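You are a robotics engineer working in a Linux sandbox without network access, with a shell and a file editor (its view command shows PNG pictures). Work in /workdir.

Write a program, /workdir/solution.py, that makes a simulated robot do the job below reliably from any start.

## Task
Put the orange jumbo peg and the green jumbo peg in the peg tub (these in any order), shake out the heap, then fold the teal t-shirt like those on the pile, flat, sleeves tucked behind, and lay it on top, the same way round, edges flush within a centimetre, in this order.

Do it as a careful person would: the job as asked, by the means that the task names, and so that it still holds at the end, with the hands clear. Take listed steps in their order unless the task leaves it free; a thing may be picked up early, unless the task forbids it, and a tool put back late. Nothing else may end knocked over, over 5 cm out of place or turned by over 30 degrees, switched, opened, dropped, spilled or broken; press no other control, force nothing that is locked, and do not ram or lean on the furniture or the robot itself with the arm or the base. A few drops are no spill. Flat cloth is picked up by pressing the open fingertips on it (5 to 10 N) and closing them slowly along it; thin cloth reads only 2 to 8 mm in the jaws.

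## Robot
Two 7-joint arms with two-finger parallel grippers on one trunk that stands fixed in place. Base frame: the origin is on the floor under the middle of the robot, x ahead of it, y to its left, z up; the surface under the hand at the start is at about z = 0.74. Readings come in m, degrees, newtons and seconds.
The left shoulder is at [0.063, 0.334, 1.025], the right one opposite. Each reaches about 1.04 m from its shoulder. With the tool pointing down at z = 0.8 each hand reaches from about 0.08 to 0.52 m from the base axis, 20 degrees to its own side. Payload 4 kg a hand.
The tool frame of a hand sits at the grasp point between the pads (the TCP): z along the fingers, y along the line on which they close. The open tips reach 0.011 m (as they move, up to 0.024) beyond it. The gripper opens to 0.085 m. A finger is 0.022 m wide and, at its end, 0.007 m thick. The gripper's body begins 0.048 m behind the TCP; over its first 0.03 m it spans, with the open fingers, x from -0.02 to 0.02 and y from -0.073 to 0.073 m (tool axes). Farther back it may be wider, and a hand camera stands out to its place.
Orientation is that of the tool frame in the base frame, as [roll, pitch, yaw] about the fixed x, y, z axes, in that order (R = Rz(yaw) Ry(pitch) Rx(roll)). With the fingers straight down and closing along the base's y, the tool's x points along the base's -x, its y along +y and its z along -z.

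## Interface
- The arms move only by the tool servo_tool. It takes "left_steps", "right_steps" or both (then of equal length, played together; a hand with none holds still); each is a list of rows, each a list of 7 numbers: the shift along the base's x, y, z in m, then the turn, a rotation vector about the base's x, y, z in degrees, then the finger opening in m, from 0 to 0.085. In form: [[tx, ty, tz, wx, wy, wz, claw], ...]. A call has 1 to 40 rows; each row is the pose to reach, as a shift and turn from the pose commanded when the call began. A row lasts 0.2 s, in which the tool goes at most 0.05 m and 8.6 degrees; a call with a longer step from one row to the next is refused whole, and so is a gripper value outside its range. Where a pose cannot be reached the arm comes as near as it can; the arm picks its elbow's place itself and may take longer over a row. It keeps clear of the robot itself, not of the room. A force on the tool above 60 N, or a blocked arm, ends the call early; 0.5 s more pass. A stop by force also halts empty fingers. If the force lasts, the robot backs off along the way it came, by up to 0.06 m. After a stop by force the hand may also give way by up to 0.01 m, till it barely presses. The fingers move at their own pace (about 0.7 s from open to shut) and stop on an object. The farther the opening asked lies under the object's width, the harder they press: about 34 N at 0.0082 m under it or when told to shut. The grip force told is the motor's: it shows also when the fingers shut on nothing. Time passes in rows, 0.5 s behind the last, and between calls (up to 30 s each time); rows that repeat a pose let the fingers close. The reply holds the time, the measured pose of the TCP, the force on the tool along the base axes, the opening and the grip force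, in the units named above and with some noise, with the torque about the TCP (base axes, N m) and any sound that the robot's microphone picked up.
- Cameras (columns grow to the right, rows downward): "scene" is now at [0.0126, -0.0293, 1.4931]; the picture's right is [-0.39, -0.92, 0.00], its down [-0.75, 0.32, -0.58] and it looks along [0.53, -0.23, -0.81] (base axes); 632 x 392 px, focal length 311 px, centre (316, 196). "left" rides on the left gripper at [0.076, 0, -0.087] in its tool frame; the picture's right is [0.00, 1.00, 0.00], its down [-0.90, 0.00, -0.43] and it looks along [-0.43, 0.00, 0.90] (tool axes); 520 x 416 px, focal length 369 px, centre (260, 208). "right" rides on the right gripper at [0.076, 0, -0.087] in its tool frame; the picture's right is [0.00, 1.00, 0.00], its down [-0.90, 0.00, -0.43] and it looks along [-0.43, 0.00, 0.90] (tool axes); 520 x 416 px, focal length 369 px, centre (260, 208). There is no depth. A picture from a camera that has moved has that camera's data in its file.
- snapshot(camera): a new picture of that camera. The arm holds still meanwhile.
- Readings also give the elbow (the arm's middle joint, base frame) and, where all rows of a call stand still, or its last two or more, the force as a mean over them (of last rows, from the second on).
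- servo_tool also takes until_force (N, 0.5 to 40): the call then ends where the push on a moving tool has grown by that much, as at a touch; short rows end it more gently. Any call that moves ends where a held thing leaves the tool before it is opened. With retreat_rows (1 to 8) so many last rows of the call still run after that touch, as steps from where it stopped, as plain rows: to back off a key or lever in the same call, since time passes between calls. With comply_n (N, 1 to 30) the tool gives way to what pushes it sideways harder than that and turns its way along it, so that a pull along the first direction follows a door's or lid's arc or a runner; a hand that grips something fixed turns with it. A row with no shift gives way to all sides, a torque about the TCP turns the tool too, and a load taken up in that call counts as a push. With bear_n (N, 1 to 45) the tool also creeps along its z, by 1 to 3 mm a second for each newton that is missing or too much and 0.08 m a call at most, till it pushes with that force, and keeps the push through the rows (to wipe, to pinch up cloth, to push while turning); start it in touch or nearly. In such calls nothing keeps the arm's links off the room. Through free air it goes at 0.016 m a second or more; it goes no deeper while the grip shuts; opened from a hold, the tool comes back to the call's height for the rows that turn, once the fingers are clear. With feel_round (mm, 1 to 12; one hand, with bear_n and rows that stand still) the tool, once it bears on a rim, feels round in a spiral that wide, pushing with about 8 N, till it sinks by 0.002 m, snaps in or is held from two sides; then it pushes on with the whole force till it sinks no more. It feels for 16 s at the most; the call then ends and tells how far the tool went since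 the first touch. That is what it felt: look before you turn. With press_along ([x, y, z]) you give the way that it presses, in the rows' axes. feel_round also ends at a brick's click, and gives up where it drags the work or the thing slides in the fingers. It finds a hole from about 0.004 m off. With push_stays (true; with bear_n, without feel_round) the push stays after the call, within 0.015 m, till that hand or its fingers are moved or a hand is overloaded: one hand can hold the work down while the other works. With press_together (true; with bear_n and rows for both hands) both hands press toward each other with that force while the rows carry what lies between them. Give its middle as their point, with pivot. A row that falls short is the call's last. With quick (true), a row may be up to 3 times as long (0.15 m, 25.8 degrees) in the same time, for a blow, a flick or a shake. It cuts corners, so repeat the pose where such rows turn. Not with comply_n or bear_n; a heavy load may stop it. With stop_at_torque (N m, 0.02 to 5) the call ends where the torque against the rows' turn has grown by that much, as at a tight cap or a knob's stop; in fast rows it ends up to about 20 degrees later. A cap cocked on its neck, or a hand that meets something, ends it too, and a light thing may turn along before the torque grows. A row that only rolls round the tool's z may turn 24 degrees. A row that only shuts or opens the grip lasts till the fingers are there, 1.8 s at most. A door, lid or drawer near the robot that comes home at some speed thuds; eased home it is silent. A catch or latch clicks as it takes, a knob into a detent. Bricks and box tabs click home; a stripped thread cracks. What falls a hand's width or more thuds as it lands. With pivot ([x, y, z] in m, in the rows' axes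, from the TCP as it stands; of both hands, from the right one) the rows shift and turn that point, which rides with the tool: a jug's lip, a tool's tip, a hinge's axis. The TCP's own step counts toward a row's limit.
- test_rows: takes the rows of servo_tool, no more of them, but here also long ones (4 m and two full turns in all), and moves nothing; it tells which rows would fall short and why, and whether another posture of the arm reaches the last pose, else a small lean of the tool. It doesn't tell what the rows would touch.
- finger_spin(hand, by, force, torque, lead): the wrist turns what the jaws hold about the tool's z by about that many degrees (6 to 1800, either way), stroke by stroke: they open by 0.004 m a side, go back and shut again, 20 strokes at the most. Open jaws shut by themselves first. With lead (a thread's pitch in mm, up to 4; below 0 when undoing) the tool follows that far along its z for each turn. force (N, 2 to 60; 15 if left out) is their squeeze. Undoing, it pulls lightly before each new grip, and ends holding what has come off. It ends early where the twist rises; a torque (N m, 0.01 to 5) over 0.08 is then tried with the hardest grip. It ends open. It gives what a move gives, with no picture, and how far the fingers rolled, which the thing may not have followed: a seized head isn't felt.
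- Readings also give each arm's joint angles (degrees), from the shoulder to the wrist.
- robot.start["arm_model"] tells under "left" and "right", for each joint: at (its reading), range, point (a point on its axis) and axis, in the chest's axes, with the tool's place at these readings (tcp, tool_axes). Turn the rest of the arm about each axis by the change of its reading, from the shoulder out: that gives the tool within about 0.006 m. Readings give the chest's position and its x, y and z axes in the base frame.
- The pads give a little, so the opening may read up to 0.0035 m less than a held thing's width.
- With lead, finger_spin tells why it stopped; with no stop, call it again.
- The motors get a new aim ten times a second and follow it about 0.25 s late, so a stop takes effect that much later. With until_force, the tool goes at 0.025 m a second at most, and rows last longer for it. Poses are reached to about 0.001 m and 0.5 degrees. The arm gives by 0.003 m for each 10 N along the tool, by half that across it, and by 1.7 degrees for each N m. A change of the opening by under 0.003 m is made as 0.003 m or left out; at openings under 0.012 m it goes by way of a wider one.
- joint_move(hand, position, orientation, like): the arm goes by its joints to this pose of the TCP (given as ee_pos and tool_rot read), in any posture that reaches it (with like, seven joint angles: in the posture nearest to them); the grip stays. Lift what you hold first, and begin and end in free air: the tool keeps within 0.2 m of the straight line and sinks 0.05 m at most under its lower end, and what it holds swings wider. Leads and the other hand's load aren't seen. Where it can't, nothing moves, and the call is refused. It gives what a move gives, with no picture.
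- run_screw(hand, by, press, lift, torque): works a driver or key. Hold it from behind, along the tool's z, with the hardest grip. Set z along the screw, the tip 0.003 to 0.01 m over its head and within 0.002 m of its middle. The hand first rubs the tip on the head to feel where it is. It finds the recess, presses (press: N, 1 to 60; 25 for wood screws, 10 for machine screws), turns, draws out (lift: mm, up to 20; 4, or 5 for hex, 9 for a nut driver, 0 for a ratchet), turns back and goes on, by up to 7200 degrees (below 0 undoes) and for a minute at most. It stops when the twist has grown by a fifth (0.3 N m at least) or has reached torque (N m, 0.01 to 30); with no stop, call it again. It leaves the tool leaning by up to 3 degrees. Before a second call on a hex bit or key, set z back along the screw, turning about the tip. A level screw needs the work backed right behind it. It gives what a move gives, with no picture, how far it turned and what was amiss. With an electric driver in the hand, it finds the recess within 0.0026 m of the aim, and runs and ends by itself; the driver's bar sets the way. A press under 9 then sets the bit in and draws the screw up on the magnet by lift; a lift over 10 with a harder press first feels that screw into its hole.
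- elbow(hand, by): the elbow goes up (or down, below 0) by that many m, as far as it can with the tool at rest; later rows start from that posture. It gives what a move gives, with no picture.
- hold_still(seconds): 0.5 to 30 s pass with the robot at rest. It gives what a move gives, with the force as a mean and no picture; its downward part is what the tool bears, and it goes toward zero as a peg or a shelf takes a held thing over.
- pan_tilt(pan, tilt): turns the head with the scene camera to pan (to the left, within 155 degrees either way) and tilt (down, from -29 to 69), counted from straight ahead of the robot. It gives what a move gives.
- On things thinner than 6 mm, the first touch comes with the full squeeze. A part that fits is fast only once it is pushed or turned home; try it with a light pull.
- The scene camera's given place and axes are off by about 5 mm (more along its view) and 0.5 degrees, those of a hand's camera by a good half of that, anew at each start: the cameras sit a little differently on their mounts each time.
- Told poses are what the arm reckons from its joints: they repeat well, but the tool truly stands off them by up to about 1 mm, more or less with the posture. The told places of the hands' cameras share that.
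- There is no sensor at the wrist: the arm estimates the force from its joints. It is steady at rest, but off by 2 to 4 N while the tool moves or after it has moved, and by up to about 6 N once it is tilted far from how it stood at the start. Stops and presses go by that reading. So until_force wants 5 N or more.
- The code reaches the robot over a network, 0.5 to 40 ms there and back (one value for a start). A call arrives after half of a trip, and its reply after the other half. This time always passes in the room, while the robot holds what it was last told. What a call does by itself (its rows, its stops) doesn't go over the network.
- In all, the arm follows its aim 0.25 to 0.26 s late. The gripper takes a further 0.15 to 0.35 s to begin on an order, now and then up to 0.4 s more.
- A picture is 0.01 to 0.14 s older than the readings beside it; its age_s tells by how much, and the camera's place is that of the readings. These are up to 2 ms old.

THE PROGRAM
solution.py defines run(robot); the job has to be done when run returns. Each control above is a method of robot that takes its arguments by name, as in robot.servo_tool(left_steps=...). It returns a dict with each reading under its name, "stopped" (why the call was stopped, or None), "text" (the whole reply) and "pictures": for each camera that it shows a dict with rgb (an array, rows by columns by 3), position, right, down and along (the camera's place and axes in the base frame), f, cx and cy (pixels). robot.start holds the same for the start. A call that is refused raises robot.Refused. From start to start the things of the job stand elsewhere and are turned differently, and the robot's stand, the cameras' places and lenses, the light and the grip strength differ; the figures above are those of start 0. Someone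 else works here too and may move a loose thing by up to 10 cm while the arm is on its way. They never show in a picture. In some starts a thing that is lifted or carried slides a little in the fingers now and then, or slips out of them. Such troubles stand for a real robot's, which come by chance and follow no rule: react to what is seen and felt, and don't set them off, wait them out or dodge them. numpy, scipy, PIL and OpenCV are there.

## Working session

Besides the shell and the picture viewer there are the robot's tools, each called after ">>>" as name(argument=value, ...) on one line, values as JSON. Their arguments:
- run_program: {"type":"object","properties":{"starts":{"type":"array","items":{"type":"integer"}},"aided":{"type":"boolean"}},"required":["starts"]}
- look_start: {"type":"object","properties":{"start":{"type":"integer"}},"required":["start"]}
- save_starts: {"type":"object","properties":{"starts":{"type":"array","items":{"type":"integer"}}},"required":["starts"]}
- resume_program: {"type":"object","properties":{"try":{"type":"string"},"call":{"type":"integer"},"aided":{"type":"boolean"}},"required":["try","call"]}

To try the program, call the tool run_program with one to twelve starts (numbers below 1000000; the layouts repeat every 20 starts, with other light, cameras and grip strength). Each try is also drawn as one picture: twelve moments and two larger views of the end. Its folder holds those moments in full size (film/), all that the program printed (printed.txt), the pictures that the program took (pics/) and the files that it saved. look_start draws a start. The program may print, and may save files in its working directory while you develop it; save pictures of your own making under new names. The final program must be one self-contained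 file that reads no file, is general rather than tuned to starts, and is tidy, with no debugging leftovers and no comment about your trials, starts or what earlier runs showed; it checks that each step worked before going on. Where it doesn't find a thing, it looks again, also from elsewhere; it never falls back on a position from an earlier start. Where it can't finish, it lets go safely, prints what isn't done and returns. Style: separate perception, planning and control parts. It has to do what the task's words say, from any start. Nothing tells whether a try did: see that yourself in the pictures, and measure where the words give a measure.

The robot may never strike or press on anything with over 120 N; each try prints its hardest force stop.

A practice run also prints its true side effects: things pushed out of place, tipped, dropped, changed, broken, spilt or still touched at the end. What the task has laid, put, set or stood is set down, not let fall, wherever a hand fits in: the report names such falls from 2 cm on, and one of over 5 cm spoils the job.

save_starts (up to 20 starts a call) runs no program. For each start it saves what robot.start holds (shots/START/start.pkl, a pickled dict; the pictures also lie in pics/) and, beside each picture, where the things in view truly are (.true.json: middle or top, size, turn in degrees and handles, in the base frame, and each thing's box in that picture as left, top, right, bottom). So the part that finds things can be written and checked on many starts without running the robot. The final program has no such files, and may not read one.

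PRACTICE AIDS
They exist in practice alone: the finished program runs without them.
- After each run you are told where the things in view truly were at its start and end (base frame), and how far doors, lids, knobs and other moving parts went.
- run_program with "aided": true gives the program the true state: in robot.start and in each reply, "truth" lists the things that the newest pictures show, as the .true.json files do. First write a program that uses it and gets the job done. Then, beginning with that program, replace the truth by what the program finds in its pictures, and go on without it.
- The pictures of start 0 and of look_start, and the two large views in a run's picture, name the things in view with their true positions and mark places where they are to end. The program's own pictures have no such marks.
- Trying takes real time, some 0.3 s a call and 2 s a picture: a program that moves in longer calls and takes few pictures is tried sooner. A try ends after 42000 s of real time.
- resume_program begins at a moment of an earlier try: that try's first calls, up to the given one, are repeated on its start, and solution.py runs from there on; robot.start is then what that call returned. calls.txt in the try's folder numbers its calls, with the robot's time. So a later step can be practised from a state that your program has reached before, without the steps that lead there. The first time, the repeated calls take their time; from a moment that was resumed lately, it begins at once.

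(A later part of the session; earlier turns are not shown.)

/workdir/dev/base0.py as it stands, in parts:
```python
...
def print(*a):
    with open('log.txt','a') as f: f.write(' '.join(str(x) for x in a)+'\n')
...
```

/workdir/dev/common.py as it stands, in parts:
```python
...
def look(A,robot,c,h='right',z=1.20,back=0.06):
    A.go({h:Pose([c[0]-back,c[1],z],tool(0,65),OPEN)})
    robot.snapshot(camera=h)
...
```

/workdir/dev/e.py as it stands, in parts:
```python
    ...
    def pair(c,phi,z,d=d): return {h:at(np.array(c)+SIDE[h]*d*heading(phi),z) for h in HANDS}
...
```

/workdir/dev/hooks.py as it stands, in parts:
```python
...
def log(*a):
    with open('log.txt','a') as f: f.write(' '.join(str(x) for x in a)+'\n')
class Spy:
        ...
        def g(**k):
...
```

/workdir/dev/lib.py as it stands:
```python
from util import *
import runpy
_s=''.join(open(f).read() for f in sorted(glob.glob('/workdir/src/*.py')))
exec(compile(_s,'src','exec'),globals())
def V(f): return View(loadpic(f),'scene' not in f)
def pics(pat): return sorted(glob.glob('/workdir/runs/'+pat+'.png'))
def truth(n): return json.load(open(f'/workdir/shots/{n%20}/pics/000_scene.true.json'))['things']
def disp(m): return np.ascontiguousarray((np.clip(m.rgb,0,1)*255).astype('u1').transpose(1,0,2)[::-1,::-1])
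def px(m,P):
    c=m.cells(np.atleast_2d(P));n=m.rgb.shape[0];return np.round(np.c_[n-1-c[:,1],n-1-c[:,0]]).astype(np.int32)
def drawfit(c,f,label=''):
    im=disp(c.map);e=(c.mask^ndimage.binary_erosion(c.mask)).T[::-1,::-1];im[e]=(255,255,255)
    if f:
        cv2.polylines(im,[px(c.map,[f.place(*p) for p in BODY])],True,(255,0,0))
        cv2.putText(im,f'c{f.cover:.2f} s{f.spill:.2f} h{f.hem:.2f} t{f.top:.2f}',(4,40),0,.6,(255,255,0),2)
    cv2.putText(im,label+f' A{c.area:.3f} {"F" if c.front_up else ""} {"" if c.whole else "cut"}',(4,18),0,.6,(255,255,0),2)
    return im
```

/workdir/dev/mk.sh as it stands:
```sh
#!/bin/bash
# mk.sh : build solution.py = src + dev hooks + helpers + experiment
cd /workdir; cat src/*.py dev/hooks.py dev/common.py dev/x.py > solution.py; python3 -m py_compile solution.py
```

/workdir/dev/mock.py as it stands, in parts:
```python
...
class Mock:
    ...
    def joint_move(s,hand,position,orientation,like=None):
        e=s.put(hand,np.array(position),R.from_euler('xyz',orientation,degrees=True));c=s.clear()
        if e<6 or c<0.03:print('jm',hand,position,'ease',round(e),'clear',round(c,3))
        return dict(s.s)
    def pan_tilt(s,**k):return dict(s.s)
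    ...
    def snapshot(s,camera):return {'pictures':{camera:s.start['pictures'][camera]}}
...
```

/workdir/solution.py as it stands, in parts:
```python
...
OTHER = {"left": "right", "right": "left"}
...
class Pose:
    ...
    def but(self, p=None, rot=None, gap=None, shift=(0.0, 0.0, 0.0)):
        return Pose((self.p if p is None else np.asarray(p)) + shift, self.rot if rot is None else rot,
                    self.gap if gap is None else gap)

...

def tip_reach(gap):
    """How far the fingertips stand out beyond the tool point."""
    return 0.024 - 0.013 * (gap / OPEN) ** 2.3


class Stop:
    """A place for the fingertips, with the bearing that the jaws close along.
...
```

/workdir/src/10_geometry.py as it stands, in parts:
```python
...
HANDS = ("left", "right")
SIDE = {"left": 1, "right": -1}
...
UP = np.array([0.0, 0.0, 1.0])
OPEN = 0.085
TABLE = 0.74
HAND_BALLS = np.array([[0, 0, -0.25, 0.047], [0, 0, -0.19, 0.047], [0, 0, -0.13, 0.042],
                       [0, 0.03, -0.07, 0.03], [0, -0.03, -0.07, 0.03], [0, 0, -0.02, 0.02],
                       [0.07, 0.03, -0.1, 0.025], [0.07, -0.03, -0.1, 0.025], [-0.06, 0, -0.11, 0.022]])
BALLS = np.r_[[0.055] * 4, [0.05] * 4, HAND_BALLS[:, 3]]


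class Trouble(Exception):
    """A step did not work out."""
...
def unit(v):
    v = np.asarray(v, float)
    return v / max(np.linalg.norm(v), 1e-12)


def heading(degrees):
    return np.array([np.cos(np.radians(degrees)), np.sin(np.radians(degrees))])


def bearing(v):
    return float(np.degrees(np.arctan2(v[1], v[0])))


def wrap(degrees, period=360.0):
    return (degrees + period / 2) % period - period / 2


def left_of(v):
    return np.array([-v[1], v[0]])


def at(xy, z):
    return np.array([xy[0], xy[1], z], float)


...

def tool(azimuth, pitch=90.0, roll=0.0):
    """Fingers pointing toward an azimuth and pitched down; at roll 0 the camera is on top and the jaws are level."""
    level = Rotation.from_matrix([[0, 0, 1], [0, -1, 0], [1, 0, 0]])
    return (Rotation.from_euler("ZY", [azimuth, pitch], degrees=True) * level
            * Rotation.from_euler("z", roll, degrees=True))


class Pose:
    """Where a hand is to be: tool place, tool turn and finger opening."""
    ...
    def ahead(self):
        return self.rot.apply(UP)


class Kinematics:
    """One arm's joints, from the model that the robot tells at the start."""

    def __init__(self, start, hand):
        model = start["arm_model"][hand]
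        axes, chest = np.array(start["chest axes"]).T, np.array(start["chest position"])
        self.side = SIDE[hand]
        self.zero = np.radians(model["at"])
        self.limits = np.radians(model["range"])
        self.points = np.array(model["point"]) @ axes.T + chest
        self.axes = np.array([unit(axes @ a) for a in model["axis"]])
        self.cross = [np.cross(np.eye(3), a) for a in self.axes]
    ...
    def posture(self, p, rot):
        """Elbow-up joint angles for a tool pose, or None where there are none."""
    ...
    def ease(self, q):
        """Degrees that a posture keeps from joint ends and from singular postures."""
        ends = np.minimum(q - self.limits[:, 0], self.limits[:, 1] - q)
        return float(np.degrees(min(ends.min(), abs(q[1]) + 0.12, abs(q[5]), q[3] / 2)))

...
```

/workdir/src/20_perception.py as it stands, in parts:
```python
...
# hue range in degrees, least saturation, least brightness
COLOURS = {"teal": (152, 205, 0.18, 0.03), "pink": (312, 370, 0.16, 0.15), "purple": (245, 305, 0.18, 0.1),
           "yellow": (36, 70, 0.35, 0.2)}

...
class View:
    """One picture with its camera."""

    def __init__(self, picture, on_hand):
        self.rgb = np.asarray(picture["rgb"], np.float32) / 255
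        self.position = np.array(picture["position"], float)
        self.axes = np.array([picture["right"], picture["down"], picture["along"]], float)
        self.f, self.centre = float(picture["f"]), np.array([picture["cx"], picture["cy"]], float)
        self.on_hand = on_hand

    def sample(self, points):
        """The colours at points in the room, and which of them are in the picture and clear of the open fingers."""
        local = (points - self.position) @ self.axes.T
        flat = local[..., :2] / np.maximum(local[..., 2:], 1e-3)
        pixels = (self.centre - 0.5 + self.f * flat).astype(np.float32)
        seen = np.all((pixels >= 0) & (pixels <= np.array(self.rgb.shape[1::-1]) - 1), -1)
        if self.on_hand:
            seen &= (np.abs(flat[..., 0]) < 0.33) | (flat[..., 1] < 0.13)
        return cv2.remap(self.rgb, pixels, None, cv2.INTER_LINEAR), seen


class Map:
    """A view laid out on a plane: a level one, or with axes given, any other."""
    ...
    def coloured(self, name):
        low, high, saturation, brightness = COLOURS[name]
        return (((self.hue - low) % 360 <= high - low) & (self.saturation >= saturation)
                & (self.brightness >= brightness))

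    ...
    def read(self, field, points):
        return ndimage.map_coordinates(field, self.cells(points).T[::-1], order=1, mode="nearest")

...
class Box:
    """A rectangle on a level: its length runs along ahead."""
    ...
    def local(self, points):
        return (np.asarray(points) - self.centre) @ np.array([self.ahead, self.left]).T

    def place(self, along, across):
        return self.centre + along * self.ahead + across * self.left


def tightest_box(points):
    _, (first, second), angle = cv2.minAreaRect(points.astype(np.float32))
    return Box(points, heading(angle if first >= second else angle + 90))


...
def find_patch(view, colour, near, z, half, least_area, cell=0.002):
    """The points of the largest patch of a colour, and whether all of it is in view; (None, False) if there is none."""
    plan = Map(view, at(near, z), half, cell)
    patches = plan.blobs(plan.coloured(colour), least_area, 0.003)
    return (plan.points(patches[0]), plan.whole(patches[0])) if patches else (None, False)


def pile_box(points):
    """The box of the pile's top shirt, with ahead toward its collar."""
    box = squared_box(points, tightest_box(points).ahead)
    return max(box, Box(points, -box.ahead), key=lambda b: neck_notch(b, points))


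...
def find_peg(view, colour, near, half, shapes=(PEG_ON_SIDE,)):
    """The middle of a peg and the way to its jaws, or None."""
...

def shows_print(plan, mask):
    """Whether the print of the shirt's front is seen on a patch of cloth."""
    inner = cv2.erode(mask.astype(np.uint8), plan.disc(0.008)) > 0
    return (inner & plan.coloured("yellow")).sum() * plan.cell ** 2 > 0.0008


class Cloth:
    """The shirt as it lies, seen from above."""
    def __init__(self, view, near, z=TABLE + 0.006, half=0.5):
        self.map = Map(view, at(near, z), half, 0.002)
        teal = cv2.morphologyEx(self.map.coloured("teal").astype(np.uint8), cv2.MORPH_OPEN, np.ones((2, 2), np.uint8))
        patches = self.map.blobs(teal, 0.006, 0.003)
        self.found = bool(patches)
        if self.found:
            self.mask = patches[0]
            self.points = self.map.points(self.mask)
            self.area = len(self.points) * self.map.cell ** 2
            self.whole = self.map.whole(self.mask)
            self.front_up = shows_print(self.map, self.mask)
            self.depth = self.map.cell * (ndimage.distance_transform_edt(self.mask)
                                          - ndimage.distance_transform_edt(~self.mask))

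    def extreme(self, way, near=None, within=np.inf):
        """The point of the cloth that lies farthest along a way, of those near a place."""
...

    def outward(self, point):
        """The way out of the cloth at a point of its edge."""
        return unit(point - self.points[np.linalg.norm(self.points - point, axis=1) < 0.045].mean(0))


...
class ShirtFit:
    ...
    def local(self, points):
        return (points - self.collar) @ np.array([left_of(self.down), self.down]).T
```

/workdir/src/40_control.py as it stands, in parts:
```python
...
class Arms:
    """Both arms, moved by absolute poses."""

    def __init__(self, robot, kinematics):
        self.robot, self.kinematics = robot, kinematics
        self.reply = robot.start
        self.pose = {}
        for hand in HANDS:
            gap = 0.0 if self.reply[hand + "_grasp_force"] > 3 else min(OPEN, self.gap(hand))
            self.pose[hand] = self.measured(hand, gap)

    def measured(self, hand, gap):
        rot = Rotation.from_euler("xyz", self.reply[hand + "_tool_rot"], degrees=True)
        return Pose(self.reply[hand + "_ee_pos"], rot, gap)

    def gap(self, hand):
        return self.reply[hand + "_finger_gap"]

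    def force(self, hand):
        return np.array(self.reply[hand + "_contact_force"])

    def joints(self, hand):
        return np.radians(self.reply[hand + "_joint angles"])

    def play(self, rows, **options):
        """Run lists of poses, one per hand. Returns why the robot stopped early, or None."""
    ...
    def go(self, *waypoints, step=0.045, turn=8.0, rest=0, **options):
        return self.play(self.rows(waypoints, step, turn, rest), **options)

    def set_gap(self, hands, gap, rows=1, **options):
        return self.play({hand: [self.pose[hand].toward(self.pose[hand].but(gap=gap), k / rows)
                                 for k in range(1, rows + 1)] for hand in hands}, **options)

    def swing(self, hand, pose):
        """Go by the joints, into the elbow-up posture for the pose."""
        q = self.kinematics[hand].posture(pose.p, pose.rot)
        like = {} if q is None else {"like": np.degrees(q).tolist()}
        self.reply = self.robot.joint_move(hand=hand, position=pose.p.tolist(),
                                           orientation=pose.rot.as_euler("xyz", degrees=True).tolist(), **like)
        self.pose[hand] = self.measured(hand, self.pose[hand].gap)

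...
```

View /workdir/view/a.png

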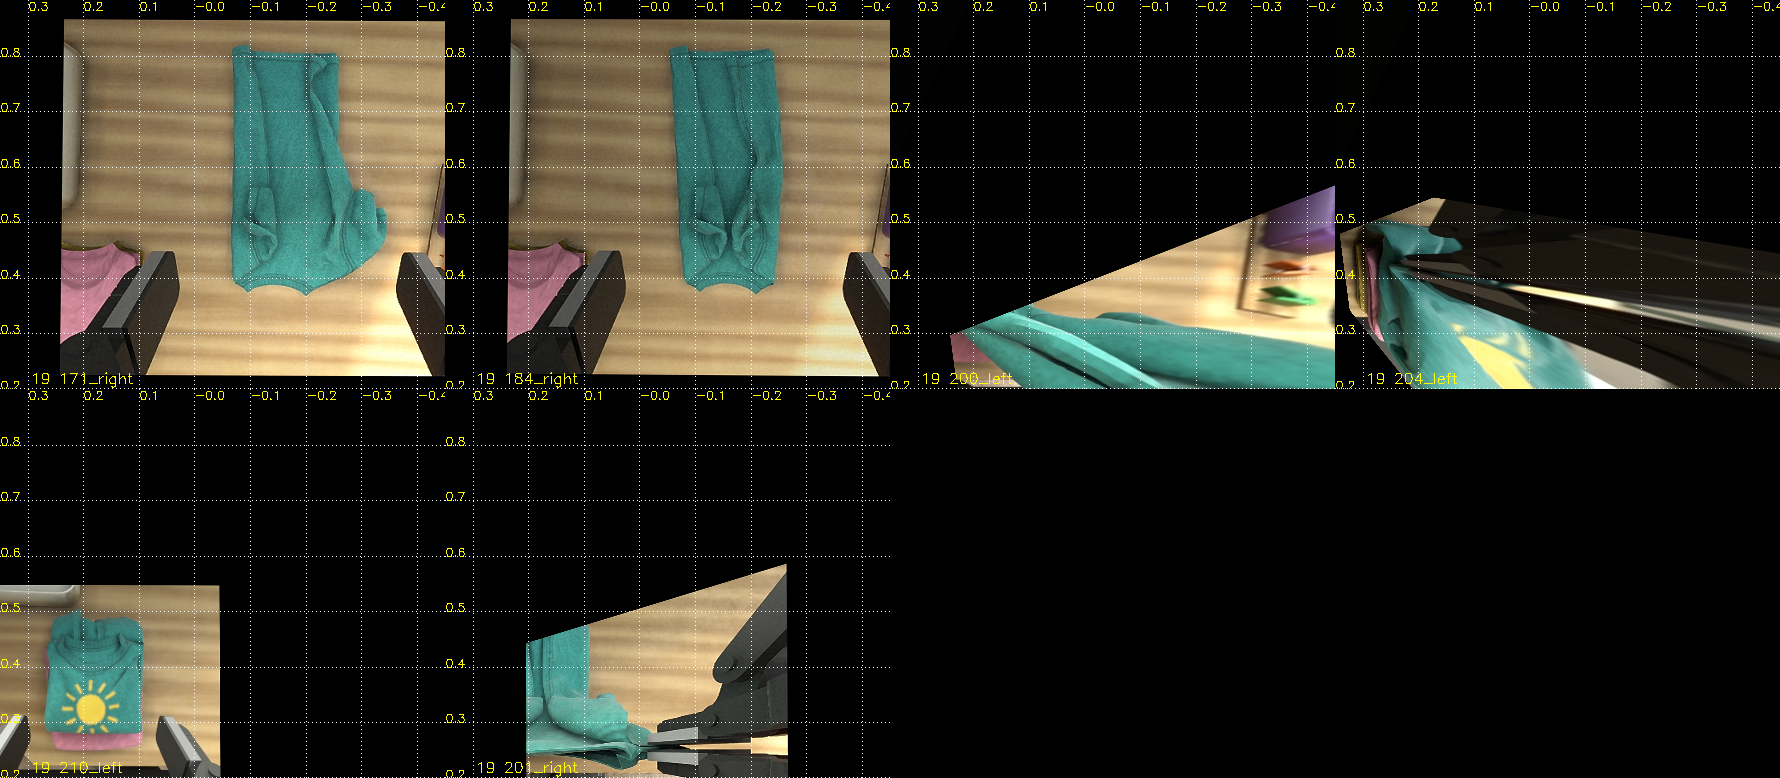

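```bash
cd /workdir && python3 - <<'EOF'
s=open('src/20_perception.py').read()
s=s.replace('''    def __init__(self, picture, on_hand):''','''    def __init__(self, picture, gap=None):''').replace('''    """One picture with its camera."""''','''    """One picture with its camera; gap is the opening of the fingers before a hand's camera."""''').replace("self.on_hand = on_hand","self.gap = gap")
s=s.replace('''        if self.on_hand:
            seen &= (np.abs(flat[..., 0]) < 0.33) | (flat[..., 1] < 0.13)''','''        if self.gap is not None:
            seen &= (np.abs(flat[..., 0]) < 4.1 * self.gap - 0.02) | (flat[..., 1] < 0.06 + 0.8 * self.gap)''').replace("clear of the open fingers","clear of the fingers")
s=s.replace('''COLOURS = {"teal": (152, 205, 0.18, 0.03), "pink": (312, 370, 0.16, 0.15), "purple": (245, 305, 0.18, 0.1),
           "yellow": (36, 70, 0.35, 0.2)}''','''COLOURS = {"teal": (152, 205, 0.18, 0.03), "pink": (312, 370, 0.16, 0.15), "purple": (245, 305, 0.18, 0.1),
           "yellow": (36, 70, 0.35, 0.2), "orange": (5, 40, 0.25, 0.25), "green": (90, 150, 0.25, 0.12)}''')
s=s.replace('''def shows_print(plan, mask):''','''def peg_in_tub(view, colour, tub):
    """The middle of what shows of a peg inside the tub, or None."""
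    plan = Map(view, at(tub.centre, TABLE + 0.03), 0.09, 0.002)
    points = plan.points(plan.coloured(colour) & plan.seen)
    points = points[tub.distance(points) < -0.012]
    return points.mean(0) if len(points) * plan.cell ** 2 > 0.0004 else None


def tub_stayed(view, tub):
    """Whether what is seen of the tub is still within its box."""
    points, _ = find_patch(view, "purple", tub.centre, TUB_RIM, 0.2, 0.001)
    return points is not None and np.mean(tub.distance(points) > 0.01) < 0.03


def shows_print(plan, mask):''')
s=s.replace('''    def place(self, along, across):
        return self.centre + along * self.ahead + across * self.left
''','''    def place(self, along, across):
        return self.centre + along * self.ahead + across * self.left

    def distance(self, points):
        """How far points lie outside the box; below zero inside it."""
        return (np.abs(self.local(points)) - [self.length / 2, self.width / 2]).max(-1)
''')
s=s.replace('''    def outward(self, point):''','''    def shift_at(self, view, point):
        """How far from its place a closer view shows the cloth round a point; None if it lies otherwise now."""
        plan = Map(view, at(point, self.z), 0.06, 0.003)
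        points, teal = plan.points(plan.seen), plan.coloured("teal")[plan.seen]
        shifts = np.mgrid[-8:9, -8:9].reshape(2, -1).T * 0.002
        wrong = [np.abs(np.clip(0.5 + self.map.read(self.depth, points - shift) / 0.003, 0, 1) - teal).mean()
                 + np.linalg.norm(shift) for shift in shifts]
        return shifts[np.argmin(wrong)] if min(wrong) < 0.13 else None

    def outward(self, point):''')
s=s.replace('''        self.map = Map(view, at(near, z), half, 0.002)
        teal =''','''        self.map, self.z = Map(view, at(near, z), half, 0.002), z
        teal =''')
open('src/20_perception.py','w').write(s)
s=open('src/10_geometry.py').read()
s=s.replace("TABLE = 0.74\n","TABLE = 0.74\nTUB_RIM = TABLE + 0.05\nPILE_TOP = TABLE + 0.042\n")
s=s.replace('''def tool(azimuth''','''def tip_reach(gap):
    """How far the fingertips stand out beyond the tool point."""
    return 0.024 - 0.013 * (gap / OPEN) ** 2.3


def tool(azimuth''')
s=s.replace('''        return self.rot.apply(UP)
''','''        return self.rot.apply(UP)

    @property
    def tip(self):
        return self.p + tip_reach(self.gap) * self.ahead

    @property
    def jaws(self):
        return bearing(self.rot.apply([0, 1, 0]))

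    def opened(self, gap):
        """The pose with another opening and the fingertips in the same place."""
        return Pose(self.tip - tip_reach(gap) * self.ahead, self.rot, gap)
''')
open('src/10_geometry.py','w').write(s)
EOF
sed -i "s/def V(f): .*/def V(f): return View(loadpic(f),None if 'scene' in f else OPEN)/" dev/lib.py
cat > src/30_planning.py <<'EOF'
# ---------------------------------------------------------------- planning

class Bench:
    """The free strip of the table between the pile and the tub, and what stands round it."""

    def __init__(self, pile, tub):
        self.pile, self.tub = pile, tub

    @property
    def near(self):
        return self.pile.centre[0] - self.pile.length / 2

    @property
    def middle(self):
        return (self.pile.centre[1] - self.pile.width / 2 + self.tub.centre[1] + self.tub.width / 2) / 2

    def place(self, ahead, aside=0.0):
        """A place by its way from the pile's near edge and to the left of the strip's middle."""
        return np.array([self.near + ahead, self.middle + aside])

    def obstacles(self, points):
        """How far points lie outside the pile, the tub and the unknown ground behind the pile, each with its top."""
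        behind = np.max(self.pile.centre + [0.15, 0.02] - points, -1)
        return ((self.pile.distance(points), PILE_TOP), (self.tub.distance(points), TUB_RIM), (behind, TABLE + 0.12))

    def free(self, points, margin):
        """Which points lie on the bare table with a margin round them."""
        return (points[..., 0] > self.near - 0.03) & np.all([away > margin for away, _ in self.obstacles(points)], 0)

    def room(self, points):
        """How far points in the air are from the table and what stands on it."""
        heights = points[..., 2]
        return np.min([heights - TABLE] + [np.maximum(away, heights - top)
                                           for away, top in self.obstacles(points[..., :2])], 0)


class Stop:
    """A place for the fingertips, with the bearing that the jaws close along.

    With level set, both fingertips stay equally high. favour is the way that the fingers should best point.
    """

    def __init__(self, tip, jaws, level=False, favour=-UP, gap=0.0):
        self.tip, self.jaws, self.level, self.favour, self.gap = np.array(tip, float), jaws, level, unit(favour), gap

    def poses(self):
        for azimuth in (self.jaws + 90, self.jaws - 90):
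            upright = tool(azimuth)
            if self.level:
                leans = [(lean, azimuth) for lean in range(-55, 56, 5)]
            else:
                leans = [(0, 0)] + [(lean, azimuth + k) for lean in (15, 30, 45, 60, 75) for k in range(0, 360, 45)]
            for lean, toward in leans:
                rot = Rotation.from_rotvec(np.radians(lean) * at(-left_of(heading(toward)), 0.0)) * upright
                yield Pose(self.tip - tip_reach(self.gap) * rot.apply(UP), rot, self.gap)


class Here(Stop):
    """The stop at which a hand already is."""

    def __init__(self, pose):
        super().__init__(pose.tip, pose.jaws, favour=pose.ahead)
        self.pose = pose

    def poses(self):
        yield self.pose


class Planner:
    """Chooses how the hands lean, so that the arms keep at ease and clear of each other and of the bench."""

    def __init__(self, kinematics):
        self.kinematics, self.bench = kinematics, None

    def options(self, hand, stop, other_body=None):
        """The poses that reach a stop, with their postures, bodies and costs."""
        arm, found = self.kinematics[hand], []
        for pose in stop.poses():
            q = arm.posture(pose.p, pose.rot)
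            if q is None:
                continue
            body = arm.body(q)
            room = self.bench.room(body) if self.bench else body[:, 2] - TABLE
            cost = (0.02 * np.degrees(np.arccos(np.clip(pose.ahead @ stop.favour, -1, 1)))
                    + 0.002 * abs(np.degrees(q[6])) + 0.2 * max(0.0, 15 - arm.ease(q))
                    + 200 * max(0.0, 0.008 - np.delete(room - BALLS, FINGER_BALL).min()))
            if other_body is not None:
                cost += self.crowding(body[None], other_body[None])[0, 0]
            found.append((pose, q, body, cost))
        return found

    @staticmethod
    def crowding(left, right):
        """The cost of each pair of bodies for being too near each other."""
        apart = distance.cdist(left.reshape(-1, 3), right.reshape(-1, 3)).reshape(len(left), len(BALLS), len(right), -1)
        room = (apart - BALLS[:, None, None] - BALLS).min((1, 3))
        return 60 * np.maximum(0.0, 0.04 - room) + 300 * np.maximum(0.0, 0.01 - room)

    def easiest_jaws(self, hand, point, wanted, care, other_body=None):
        """The bearing of the jaws for a pinch at a point: the wanted one, unless another is easier by care a degree."""
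        def cost(twist):
            options = self.options(hand, Stop(at(point, TABLE + 0.005), wanted + twist, True), other_body)
            return min([o[3] for o in options], default=np.inf) + care * abs(twist)
        return wanted + min((0, -15, 15, -30, 30, -45, 45, -65, 65, 90), key=cost)

    def track(self, stops, other_body=None):
        """The cheapest poses through stops, each a dict of hand: stop, as a like list with their mean cost."""
        hands = list(stops[0])
        total, trail, before = None, [], None
        for stop in stops:
            options = [self.options(hand, stop[hand], other_body) for hand in hands]
            if not all(options):
                return None, np.inf
            costs = [np.array([o[3] for o in each]) for each in options]
            here = costs[0]
            if len(hands) == 2:
                here = costs[0][:, None] + costs[1] + self.crowding(*(np.array([o[2] for o in each]) for each in options))
            picks = []
            if before:
                for axis, (old, new) in enumerate(zip(before, options)):
                    joints = [np.degrees([o[1][4:] for o in each]) for each in (old, new)]
                    turns = [np.array([o[0].rot.as_quat() for o in each]) for each in (old, new)]
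                    angle = np.degrees(2 * np.arccos(np.clip(np.abs(turns[0] @ turns[1].T), 0, 1)))
                    jump = np.abs(joints[0][:, None] - joints[1]).max(2)
                    ways = np.moveaxis(total, axis, -1)[..., None] + (angle / 40) ** 2 + 100 * (jump > 110)
                    picks.append(np.moveaxis(ways.argmin(-2), -1, axis))
                    total = np.moveaxis(ways.min(-2), -1, axis)
                here = here + total
            total, before = here, options
            trail.append((options, picks))
        index = list(np.unravel_index(total.argmin(), total.shape))
        track = []
        for options, picks in reversed(trail):
            track.append({hand: each[k][0] for hand, each, k in zip(hands, options, index)})
            for axis in reversed(range(len(picks))):
                index[axis] = picks[axis][tuple(index)]
        return track[::-1], float(total.min()) / len(stops)

    def best_track(self, choices, other_body=None, good=1.5):
        """The track of the first list of stops that is good, or else of the cheapest."""
        best = (None, 8.0)
        for stops in choices:
            best = min(best, self.track(stops, other_body), key=lambda plan: plan[1])
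            if best[1] < good:
                break
        if best[0] is None:
            raise Trouble("the arms can't get there")
        return best[0]

    def lookout(self, hand, centre, height, other_body=None):
        """A pose that puts a hand's camera as straight above a place as the arm can."""
        arm = self.kinematics[hand]
        for tilt in range(0, 50, 7):
            for azimuth in (0.0, arm.azimuth(centre) / 2, arm.azimuth(centre)):
                rot = tool(azimuth, CAMERA_PITCH - tilt)
                camera = at(centre - height * np.tan(np.radians(tilt)) * heading(azimuth), TABLE + height)
                pose = Pose(camera - rot.apply(CAMERA_PLACE), rot, OPEN)
                q = arm.posture(pose.p, pose.rot)
                if q is not None and arm.ease(q) > 6 and (
                        other_body is None or self.crowding(arm.body(q)[None], other_body[None])[0, 0] == 0):
                    return pose
        raise Trouble("no place to look from")


def peg_stops(middle, way, tub, spot):
    """From a peg's spring to a spot in the tub, given along its length; the peg comes to lie across the tub."""
    spring, jaws, place = middle + 0.007 * way, bearing(way) + 90, tub.place(spot, 0.0)
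    across = jaws + wrap(bearing(tub.ahead) - jaws, 180)
    place = place + 0.007 * heading(across - 90)
    return [Stop(at(point, z), bearing_, True) for point, z, bearing_ in
            ((spring, TABLE + 0.011, jaws), (spring, TUB_RIM + 0.025, jaws),
             (place, TUB_RIM + 0.025, across), (place, TABLE + 0.012, across))]


def trail_stops(bench, hand, grip, jaws):
    """One hand lifts the shirt clear of the table, then draws it toward its own side so that the far tip trails."""
    way, centre = SIDE[hand] * heading(70), bench.place(0.21)
    path = [(-0.13, 0.58), (-0.15, 0.52), (-0.08, 0.42), (0.05, 0.30), (0.19, 0.21), (0.33, 0.15)]
    stops = [Stop(at((grip + centre - 0.13 * way) / 2, TABLE + 0.28), jaws)]
    return stops + [Stop(at(centre + along * way, TABLE + height), jaws) for along, height in path]


class Pair:
    """Where two hands hold the shirt: the middle between them, the bearing from right to left, and the spacing."""

    def __init__(self, tips, jaws):
        self.centre, line = (tips["left"] + tips["right"])[:2] / 2, (tips["left"] - tips["right"])[:2]
        self.bearing, self.span = bearing(line), float(np.linalg.norm(line))
        self.twist = {hand: jaws[hand] - self.bearing for hand in HANDS}

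    def stops(self, centre, z, facing=90.0, span=None, **how):
        half = (self.span if span is None else span) / 2 * heading(facing)
        return {hand: Stop(at(centre + SIDE[hand] * half, z), facing + self.twist[hand], **how) for hand in HANDS}

    def carry(self, centre, facing, low, high, least=1):
        """Stops that take the pair to another place and bearing, rising from one height to another."""
        turn = wrap(facing - self.bearing)
        count = max(least, int(np.ceil(abs(turn) / 30)))
        return [self.stops(self.centre + share * (centre - self.centre), TABLE + low + share * (high - low),
                           self.bearing + share * turn) for share in np.arange(1, count + 1) / count]


def lay_stops(pair, end, way, drop):
    """The hanging shirt touches down and is drawn out flat along a bearing till the hands are at the end; they leave."""
    travel = drop + 0.06
    path = [(0.88, 0.88), (0.5, 0.46), (0.11, 0.08), (0.0, 0.0)]
    stops = pair.carry(end - travel * heading(way), way + 90, drop + 0.06, drop + 0.03)
    stops += [pair.stops(end - back * travel * heading(way), TABLE + 0.016 + up * drop, way + 90,
                         favour=at(0.4 * heading(way), -1.0)) for back, up in path]
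    return stops + [pair.stops(end + ahead * heading(way), TABLE + up, way + 90, favour=at(0.4 * heading(way), -1.0))
                    for ahead, up in ((0.025, 0.035), (0.0, 0.16))]


EOF
python3 - <<'EOF'
s=open('/workdir/src/10_geometry.py').read()
s=s.replace("BALLS = np.r_[[0.055] * 4, [0.05] * 4, HAND_BALLS[:, 3]]\n","BALLS = np.r_[[0.055] * 4, [0.05] * 4, HAND_BALLS[:, 3]]\nFINGER_BALL = 13\nCAMERA_PLACE, CAMERA_PITCH = np.array([0.076, 0.0, -0.087]), 64.5\n")
open('/workdir/src/10_geometry.py','w').write(s)
EOF
cat > dev/t.py <<'EOF'
from lib import *
import time
def bench_of(n):
    T=truth(n);g=lambda s:[t for t in T if s in t['name'] and 'centre' in t]
    def box(t,l,w):
        a=heading(wrap(t['yaw']+90,180));P=np.array([[i*l/2,j*w/2] for i in(-1,1) for j in(-1,1)]*3)@np.array([a,left_of(a)])+t['centre'][:2]
        return Box(P,a)
    return Bench(box(g('pink')[0],.229,.189),box(g('tub')[0],.125,.11)) if g('pink') and g('tub') else None
if __name__=='__main__':
  for n in range(20):
    b=bench_of(n)
    print(n,b and (round(b.near,3),round(b.middle,3),round(2*(b.pile.centre[1]-.095-b.middle),3),b.tub.centre-b.place(0)))
EOF
cd dev; python3 t.py; cp t.py benches.py
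```

```text
0 (np.float64(0.284), np.float64(-0.151), np.float64(0.462), array([ 0.289, -0.286]))
1 (np.float64(0.282), np.float64(-0.119), np.float64(0.413), array([ 0.295, -0.262]))
2 (np.float64(0.376), np.float64(-0.214), np.float64(0.462), array([ 0.304, -0.286]))
3 None
4 (np.float64(0.332), np.float64(0.036), np.float64(0.402), array([ 0.309, -0.256]))
5 (np.float64(0.342), np.float64(-0.091), np.float64(0.408), array([ 0.302, -0.259]))
6 (np.float64(0.282), np.float64(-0.215), np.float64(0.502), array([ 0.283, -0.306]))
7 (np.float64(0.282), np.float64(-0.159), np.float64(0.49), array([ 0.29, -0.3 ]))
8 (np.float64(0.283), np.float64(-0.027), np.float64(0.426), array([ 0.282, -0.268]))
9 (np.float64(0.288), np.float64(-0.063), np.float64(0.43), array([ 0.283, -0.271]))
10 (np.float64(0.434), np.float64(-0.138), np.float64(0.438), array([ 0.291, -0.275]))
11 (np.float64(0.397), np.float64(0.011), np.float64(0.446), array([ 0.299, -0.278]))
12 (np.float64(0.34), np.float64(-0.208), np.float64(0.475), array([ 0.286, -0.293]))
13 (np.float64(0.463), np.float64(-0.022), np.float64(0.488), array([ 0.255, -0.299]))
14 (np.float64(0.432), np.float64(-0.212), np.float64(0.496), array([ 0.286, -0.303]))
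15 (np.float64(0.43), np.float64(-0.014), np.float64(0.42), array([ 0.302, -0.265]))
16 (np.float64(0.383), np.float64(-0.098), np.float64(0.471), array([ 0.305, -0.291]))
17 (np.float64(0.382), np.float64(-0.215), np.float64(0.502), array([ 0.312, -0.307]))
18 (np.float64(0.333), np.float64(-0.084), np.float64(0.442), array([ 0.299, -0.277]))
19 (np.float64(0.243), np.float64(-0.176), np.float64(0.52), array([ 0.289, -0.315]))
```

```bash
cd /workdir && python3 - <<'EOF'
s=open('src/40_control.py').read()
a=s.index('    def swing(self');
s=s[:a]+'''    def travel(self, hand, pose):
        """Go through free air to a pose, in the elbow-up posture."""
        now = self.pose[hand]
        self.go({hand: now.but(gap=pose.gap, shift=max(0.0, TABLE + 0.1 - now.tip[2]) * UP)})
        q = self.kinematics[hand].posture(pose.p, pose.rot)
        like = {} if q is None else {"like": np.degrees(q).tolist()}
        try:
            self.reply = self.robot.joint_move(hand=hand, position=pose.p.tolist(),
                                               orientation=pose.rot.as_euler("xyz", degrees=True).tolist(), **like)
            self.pose[hand] = self.measured(hand, pose.gap)
        except self.robot.Refused:
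            self.go({hand: pose})
        if np.linalg.norm(self.pose[hand].p - pose.p) > 0.02:
            raise Trouble(f"the {hand} hand didn't get through")

    def park(self, *hands):
        for hand in hands:
            pose = Pose([0.36, 0.46 * SIDE[hand], 1.1], tool(15 * SIDE[hand], 75), OPEN)
            if np.linalg.norm(self.pose[hand].p - pose.p) > 0.01:
                self.travel(hand, pose)

    def turn_head(self, pan, tilt):
        if np.abs(np.subtract(self.head, (pan, tilt))).max() > 1:
            self.reply, self.head = self.robot.pan_tilt(pan=float(pan), tilt=float(tilt)), (pan, tilt)

    def view(self, camera):
        picture = self.robot.snapshot(camera=camera)["pictures"][camera]
        return View(picture, self.gap(camera) if camera in HANDS else None)


class ClothHands:
    """What the hands do with cloth. Each move checks that they still hold it."""

    PINCH_GAP, LOOSE_GAP = 0.042, 0.026

    def __init__(self, arms):
        self.arms = arms

    def holds(self, hand):
        return self.arms.pose[hand].gap == 0 and self.arms.gap(hand) > 0.0008

    def check(self, hands, stopped=None):
        for hand in hands:
            if not self.holds(hand):
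                raise Trouble(f"the {hand} hand doesn't hold the shirt")
        if stopped:
            raise Trouble(f"the move was stopped: {stopped}")

    def hover(self, poses):
        for hand, pose in poses.items():
            self.arms.travel(hand, pose.opened(OPEN).but(shift=0.045 * UP - 0.07 * pose.ahead))

    def pinch(self, poses, floor=TABLE, thickness=0.01):
        """Press the open fingertips on the cloth and close them slowly along it."""
        def seated(clear):
            return {hand: pose.opened(self.PINCH_GAP).but(
                shift=(floor + clear + 0.011 * abs(pose.rot.as_matrix()[2, 0]) - pose.tip[2]) * UP)
                for hand, pose in poses.items()}

        bias = np.clip(np.mean([self.arms.force(hand)[2] for hand in poses]), 0.0, 3.0)
        stopped = self.arms.go(seated(thickness + 0.03), seated(thickness + 0.008), seated(thickness))
        if not stopped:
            gaps = [self.PINCH_GAP] * (2 + round(thickness / 0.003)) + list(np.linspace(0.8, 0, 5) * self.PINCH_GAP) + [0.0]
            stopped = self.arms.play({hand: [self.arms.pose[hand].but(gap=gap) for gap in gaps] for hand in poses},
                                     bear_n=float(7 + bias), press_along=[0, 0, -1])
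        self.check(poses, stopped)

    def carry(self, track, step=0.04, rest=0):
        self.check(track[0], self.arms.go(*track, step=step, rest=rest))

    def shake(self, hands, stroke=0.09):
        poses = {hand: self.arms.pose[hand] for hand in hands}
        self.check(hands, self.arms.play({hand: [pose.but(shift=-stroke * UP), pose] * 2 + [pose]
                                          for hand, pose in poses.items()}, quick=True))

    def pair(self):
        poses = self.arms.pose
        return Pair({hand: poses[hand].tip for hand in HANDS}, {hand: poses[hand].jaws for hand in HANDS})

    def stretch(self, widest):
        """Draw the hands apart till the cloth between them is taut."""
        pair = self.pair()
        way = at(heading(pair.bearing), 0.0)

        def apart(by):
            return {hand: self.arms.pose[hand].but(shift=SIDE[hand] * by / 2 * way) for hand in HANDS}

        def tension():
            return (self.arms.force("right") - self.arms.force("left")) @ way / 2

        if tension() < 3 and widest > pair.span + 0.004:
            self.arms.go(apart(widest - pair.span), step=0.005, until_force=5)
            if tension() > 5:
                self.arms.go(apart(-0.002 * tension()))
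        self.check(HANDS)

    def release(self, track):
        """Open the fingers a little and leave along a track."""
        self.arms.set_gap(track[0], self.LOOSE_GAP)
        self.arms.go(*[{hand: pose.but(gap=self.LOOSE_GAP) for hand, pose in poses.items()} for poses in track], step=0.03)

    def put_down(self, place):
        """Lower whatever a hand still holds to a place on the table, and let go."""
        held = [hand for hand in HANDS if self.arms.pose[hand].gap < 0.013 and self.arms.gap(hand) > 0.0008]
        for hand in HANDS:
            if hand not in held:
                self.arms.park(hand)
        if held:
            middle = np.mean([self.arms.pose[hand].tip for hand in held], 0)
            if middle[2] > TABLE + 0.05:
                over = at(place - middle[:2], max(0.0, TABLE + 0.15 - middle[2]))
                self.arms.go({hand: self.arms.pose[hand].but(shift=over) for hand in held})
                self.arms.go({hand: self.arms.pose[hand].but(shift=(TABLE + 0.04 - self.arms.pose[hand].tip[2]) * UP)
                              for hand in held})
            self.arms.set_gap(held, 0.04)
            self.arms.park(*held)


'''
s=s.replace('''        self.reply = robot.start
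        self.pose = {}
''','''        self.reply, self.head = robot.start, robot.start["head pan, tilt"]
        self.pose = {}
''').replace('''    def joints(self, hand):
        return np.radians(self.reply[hand + "_joint angles"])
''','''    def body(self, hand):
        return self.kinematics[hand].body(np.radians(self.reply[hand + "_joint angles"]))
''').replace('"""Both arms, moved by absolute poses."""','"""The arms, moved by absolute poses, with the head and the cameras."""')
open('src/40_control.py','w').write(s)
EOF
cat > src/50_job.py <<'EOF'
# ---------------------------------------------------------------- the job

class Lookout:
    """Finds the things of the job: roughly with the head, then from above with a hand."""

    HEAD_TURNS = ((-5, 55), (-35, 50), (25, 50), (-5, 69), (-5, 38))

    def __init__(self, arms, planner):
        self.arms, self.planner = arms, planner

    def from_above(self, hand, centre, height):
        pose = self.planner.lookout(hand, centre, height, self.arms.body(OTHER[hand]))
        holding = self.arms.pose[hand].gap < 0.013 < self.arms.gap(hand)
        self.arms.travel(hand, pose.but(gap=self.arms.pose[hand].gap) if holding else pose)
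        return self.arms.view(hand)

    def places(self, colour, z, least_area, last):
        """Places to look at: where the thing was last, then wherever the head sees its colour."""
        if last is not None:
            yield last
        for pan, tilt in self.HEAD_TURNS:
            self.arms.turn_head(pan, tilt)
            points, _ = find_patch(self.arms.view("scene"), colour, (0.8, 0.0), z, 0.68, least_area, 0.004)
            if points is not None:
                yield points.mean(0)

    def tub(self, last=None):
        """The tub's box, and a view of it and of the table before it."""
        for place in self.places("purple", TUB_RIM, 0.004, last):
            for _ in range(2):
                view = self.from_above("right", place - [0.1, 0.0], 0.42)
                points, whole = find_patch(view, "purple", place, TUB_RIM, 0.3, 0.004)
                if points is None:
                    break
                box = tightest_box(points)
                if whole and 0.09 < box.width and box.length < 0.16 and np.linalg.norm(box.centre - place) < 0.06:
                    return box, view
                place = box.centre
        raise Trouble("the peg tub isn't to be found")

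    def pile(self, last=None):
        """The box of the pile's top."""
        for place in self.places("pink", PILE_TOP, 0.015, last):
            for _ in range(3):
                view = self.from_above("left", place, 0.42)
                points, whole = find_patch(view, "pink", place, PILE_TOP - 0.01, 0.3, 0.015)
                if points is None:
                    break
                box = pile_box(points)
                if whole and 0.15 < box.width and box.length < 0.27 and np.linalg.norm(box.centre - place) < 0.03:
                    return box
                place = box.centre
        raise Trouble("the pile isn't to be found")

    def peg(self, colour, tub, view):
        """A peg's middle and the way to its jaws."""
        views = [view]
        for offset in ((-0.25, 0.0), (-0.1, 0.25), (0.1, 0.0), (-0.1, -0.15), None):
            peg = find_peg(views[-1], colour, views[-1].position[:2], 0.27)
            if peg:
                return peg
            if offset:
                views.append(self.from_above("right", tub.centre + offset, 0.4))
        for view in views:
            peg = find_peg(view, colour, view.position[:2], 0.27, [PEG_ON_ARM])
            if peg:
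                return peg
        raise Trouble(f"the {colour} peg isn't to be found")

    def shirt(self, last=None):
        """All of the shirt, as it lies."""
        for place in self.places("teal", TABLE + 0.02, 0.008, last):
            for height in (0.58, 0.62, 0.68):
                hand = "left" if place[1] > 0.05 else "right"
                self.arms.park(OTHER[hand])
                cloth = Cloth(self.from_above(hand, place - [0.07, 0.0], height), place)
                if not cloth.found:
                    break
                if cloth.whole:
                    return cloth
                place = (cloth.points.min(0) + cloth.points.max(0)) / 2
        raise Trouble("the teal t-shirt isn't to be found")


class Job:
    """The steps of the task. Each looks, acts, and looks again till its work is seen to be done."""

    def __init__(self, robot):
        kinematics = {hand: Kinematics(robot.start, hand) for hand in HANDS}
        self.arms, self.planner = Arms(robot, kinematics), Planner(kinematics)
        self.hands, self.look = ClothHands(self.arms), Lookout(self.arms, self.planner)
        self.bench = None

    def survey(self):
        self.arms.park("right", "left")
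        pile = self.look.pile()
        self.arms.park("left")
        self.bench = self.planner.bench = Bench(pile, self.look.tub()[0])

    def plan(self, hand, stops):
        track = self.planner.best_track([[{hand: stop} for stop in stops]], self.arms.body(OTHER[hand]))
        return [poses[hand] for poses in track]

    def put_pegs_away(self):
        for _ in range(10):
            self.bench.tub, view = self.look.tub(self.bench.tub.centre)
            inside = {colour: peg_in_tub(view, colour, self.bench.tub) for colour in ("green", "orange")}
            missing = [colour for colour, place in inside.items() if place is None]
            if not missing:
                return
            taken = [self.bench.tub.local(place)[0] for place in inside.values() if place is not None]
            spot = -0.021 if taken and taken[0] > 0 else 0.021
            peg = self.look.peg(missing[0], self.bench.tub, view)
            try:
                self.pick_peg(missing[0], peg, spot)
                self.set_peg_down(spot)
            except Trouble as trouble:
                print(f"{missing[0]} peg: {trouble}")
                self.hands.put_down(self.bench.tub.centre + [-0.15, 0.0])
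        raise Trouble("the pegs aren't both in the tub")

    def pick_peg(self, colour, peg, spot):
        arms, hand = self.arms, "right"
        for _ in range(4):
            grasp = self.plan(hand, peg_stops(*peg, self.bench.tub, spot))[0]
            arms.travel(hand, grasp.but(shift=0.12 * UP, gap=OPEN))
            before, peg = peg, find_peg(arms.view(hand), colour, peg[0], 0.15, [PEG_ON_SIDE, PEG_ON_ARM])
            if peg is None:
                raise Trouble("it is no longer where it was")
            if np.linalg.norm(peg[0] - before[0]) < 0.015 and abs(peg[1] @ before[1]) > 0.97:
                break
        turn = Rotation.from_euler("z", wrap(bearing(peg[1]) - bearing(before[1]), 180), degrees=True)
        tip = grasp.tip + at(peg[0] + 0.007 * peg[1] - before[0] - 0.007 * before[1], 0.0)
        grasp = Pose(tip - tip_reach(0.037) * turn.apply(grasp.ahead), turn * grasp.rot, 0.037)
        arms.go({hand: grasp.but(shift=0.05 * UP)})
        arms.go({hand: grasp.but(shift=-0.012 * UP)}, step=0.003, until_force=6)
        if arms.pose[hand].tip[2] > TABLE + 0.018:
            raise Trouble("a finger met something")
        arms.go({hand: arms.pose[hand].but(shift=0.004 * UP)})
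        arms.set_gap([hand], 0.01)
        arms.go({hand: arms.pose[hand].but(shift=(TUB_RIM + 0.025 - arms.pose[hand].tip[2]) * UP)})
        if arms.gap(hand) < 0.013:
            raise Trouble("it isn't in the fingers")

    def set_peg_down(self, spot):
        arms, hand = self.arms, "right"
        for _ in range(3):
            pose = arms.pose[hand]
            stops = peg_stops(pose.tip[:2], heading(pose.jaws - 90), self.bench.tub, spot)
            over, low = self.plan(hand, [Here(pose)] + stops[2:])[1:]
            arms.go({hand: over.opened(pose.gap)}, step=0.03)
            if arms.gap(hand) < 0.013:
                raise Trouble("it slipped")
            if tub_stayed(arms.view(hand), self.bench.tub):
                arms.go({hand: low.opened(pose.gap).but(shift=-0.002 * UP)}, step=0.003, until_force=5)
                if arms.pose[hand].tip[2] < TUB_RIM - 0.012:
                    arms.set_gap([hand], 0.03)
                    arms.go({hand: arms.pose[hand].but(shift=0.09 * UP)})
                    return
            self.bench.tub, _ = self.look.tub(self.bench.tub.centre)
        raise Trouble("it doesn't go into the tub")

    def shake_out(self, cloth):
        """Pass the shirt from tip to farthest tip, shaking it each time, and lay it out between two far tips."""
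        point, outward = heap_grip(cloth, self.bench)
        hand, thickness = ("left" if point[1] > self.bench.middle else "right"), 0.02
        self.arms.park(OTHER[hand])
        for least_length in (None, 0.47, 0.42, 0.38, 0.0):
            holder = OTHER[hand]
            if least_length is not None:
                point, outward, length = self.trailing_tip(hand)
                thickness = 0.01
            jaws = self.planner.easiest_jaws(hand, point, bearing(outward) + 90, 0.003, self.arms.body(holder))
            first = Stop(at(point, TABLE + 0.005), jaws, True)
            track = self.plan(hand, [first, Stop(at(point, TABLE + 0.12), jaws)])
            self.hands.hover({hand: track[0]})
            self.hands.pinch({hand: track[0]}, thickness=thickness)
            if least_length is not None:
                if length > least_length and self.hands.holds(holder):
                    break
                self.arms.park(holder)
            track = self.plan(hand, [Here(self.arms.pose[hand])] + trail_stops(self.bench, hand, point, jaws))
            self.hands.carry([{hand: pose} for pose in track[1:3]])
            self.hands.shake([hand])
            self.hands.carry([{hand: pose} for pose in track[3:]])
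            hand = holder
        self.raise_pair(0.42, 0.53)
        self.lay_pair(self.bench.place(0.43, 0.05), 0.0, 0.28)

    def trailing_tip(self, hand):
        """A pinch point at the tip that trails from the other hand, the way out there, and the cloth's length."""
        held = self.arms.pose[OTHER[hand]].tip
        near = self.bench.place(0.21) + SIDE[hand] * 0.1 * heading(70)
        cloth = Cloth(self.look.from_above(hand, near - [0.04, 0.0], 0.42), near, half=0.3)
        if not cloth.found:
            raise Trouble("the shirt's trailing end isn't in view")
        tip = cloth.extreme(cloth.points[np.linalg.norm(cloth.points - held[:2], axis=1).argmax()] - held[:2])
        outward = cloth.outward(tip)
        if not self.bench.free(tip, 0.01):
            raise Trouble("the shirt's trailing end isn't on the bare table")
        return tip - 0.016 * outward, outward, float(np.linalg.norm(at(tip, TABLE) - held))

    def here(self):
        return {hand: Here(self.arms.pose[hand]) for hand in HANDS}

    def raise_pair(self, height, widest):
        """Lift the shirt in both hands before the robot, draw it taut and shake it."""
        stops = self.hands.pair().carry(self.bench.place(0.17), 90.0, 0.05, height, 3)
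        self.hands.carry(self.planner.best_track([[self.here()] + stops])[1:])
        self.hands.stretch(widest)
        self.hands.shake(HANDS)

    def lay_pair(self, end, way, drop):
        track = self.planner.best_track([[self.here()] + lay_stops(self.hands.pair(), end, way, drop)])
        self.hands.carry(track[1:-2], step=0.035)
        self.hands.release(track[-2:])
        self.arms.park("left", "right")


EOF
python3 - <<'EOF'
s=open('/workdir/src/30_planning.py').read()
s=s.replace('''def trail_stops(''','''def heap_grip(cloth, bench):
    """A pinch point a little inside the heap's farthest tip that is on the bare table, and the way out there."""
    points = cloth.map.points(cloth.depth > 0.015)
    for margin in (0.05, 0.015):
        free = points[bench.free(points, margin)]
        if len(free):
            point = free[np.linalg.norm(free - cloth.points.mean(0), axis=1).argmax()]
            return point, cloth.outward(point)
    raise Trouble("no part of the shirt lies on the bare table")


def trail_stops(''')
open('/workdir/src/30_planning.py','w').write(s)
EOF
cat > dev/x.py <<'EOF'
@dev
def run(robot):
    job=Job(robot)
    job.survey()
    log('pile',job.bench.pile.centre,bearing(job.bench.pile.ahead),job.bench.pile.length,job.bench.pile.width,'tub',job.bench.tub.centre)
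    job.put_pegs_away()
    job.arms.park('right')
EOF
echo > dev/common.py; bash dev/mk.sh; python3 - <<'EOF'
import pickle
s=pickle.load(open('/workdir/shots/0/start.pkl','rb'));print(list(s))
EOF
cat > dev/t.py <<'EOF'
from lib import *
for f in pics('014*/pics/006_scene'):
    v=V(f);n=int(f.split('start')[1].split('/')[0])
    print(n,[ (lambda p:None if p is None else (p.mean(0),round(len(p)*16e-6,3)))(find_patch(v,c,(0.8,0),z,0.68,a,0.004)[0]) for c,z,a in (('purple',TUB_RIM,.004),('pink',PILE_TOP,.015),('teal',.76,.008))])
EOF
cd dev; python3 t.py
```

```text
['stopped', 'text', 'time', 'left_ee_pos', 'left_tool_rot', 'left_contact_force', 'left_wrist_torque', 'left_finger_gap', 'left_grasp_force', 'left_joint angles', 'left_elbow', 'right_ee_pos', 'right_tool_rot', 'right_contact_force', 'right_wrist_torque', 'right_finger_gap', 'right_grasp_force', 'right_joint angles', 'right_elbow', 'chest position', 'chest axes', 'head pan, tilt', 'pictures', 'arm_model']
0 [(array([ 0.553, -0.429]), 0.016), (array([0.383, 0.172]), 0.036), (array([ 0.519, -0.106]), 0.028)]
1 [(array([ 0.557, -0.371]), 0.014), (array([0.376, 0.178]), 0.035), (array([ 0.515, -0.105]), 0.025)]
10 [(array([ 0.716, -0.403]), 0.016), (array([0.535, 0.179]), 0.036), (array([ 0.651, -0.046]), 0.027)]
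11 [(array([ 0.69 , -0.276]), 0.014), (array([0.501, 0.317]), 0.036), (array([0.607, 0.042]), 0.025)]
13 [(array([ 0.707, -0.324]), 0.014), (array([0.563, 0.303]), 0.036), (array([0.68, 0.04]), 0.028)]
14 [(array([ 0.704, -0.508]), 0.015), (array([0.524, 0.129]), 0.035), (array([ 0.673, -0.159]), 0.027)]
15 [(array([ 0.713, -0.279]), 0.016), (array([0.523, 0.285]), 0.036), (array([0.647, 0.047]), 0.027)]
17 [(array([ 0.683, -0.506]), 0.016), (array([0.479, 0.132]), 0.035), (array([ 0.605, -0.149]), 0.028)]
3 [(array([ 0.576, -0.397]), 0.015), (array([0.391, 0.142]), 0.035), (array([ 0.52 , -0.112]), 0.029)]
5 [(array([ 0.646, -0.356]), 0.016), (array([0.455, 0.202]), 0.037), (array([ 0.561, -0.056]), 0.029)]
6 [(array([ 0.558, -0.521]), 0.015), (array([0.385, 0.134]), 0.037), (array([ 0.506, -0.153]), 0.027)]
7 [(array([ 0.572, -0.455]), 0.017), (array([0.4  , 0.178]), 0.038), (array([ 0.532, -0.11 ]), 0.032)]
```

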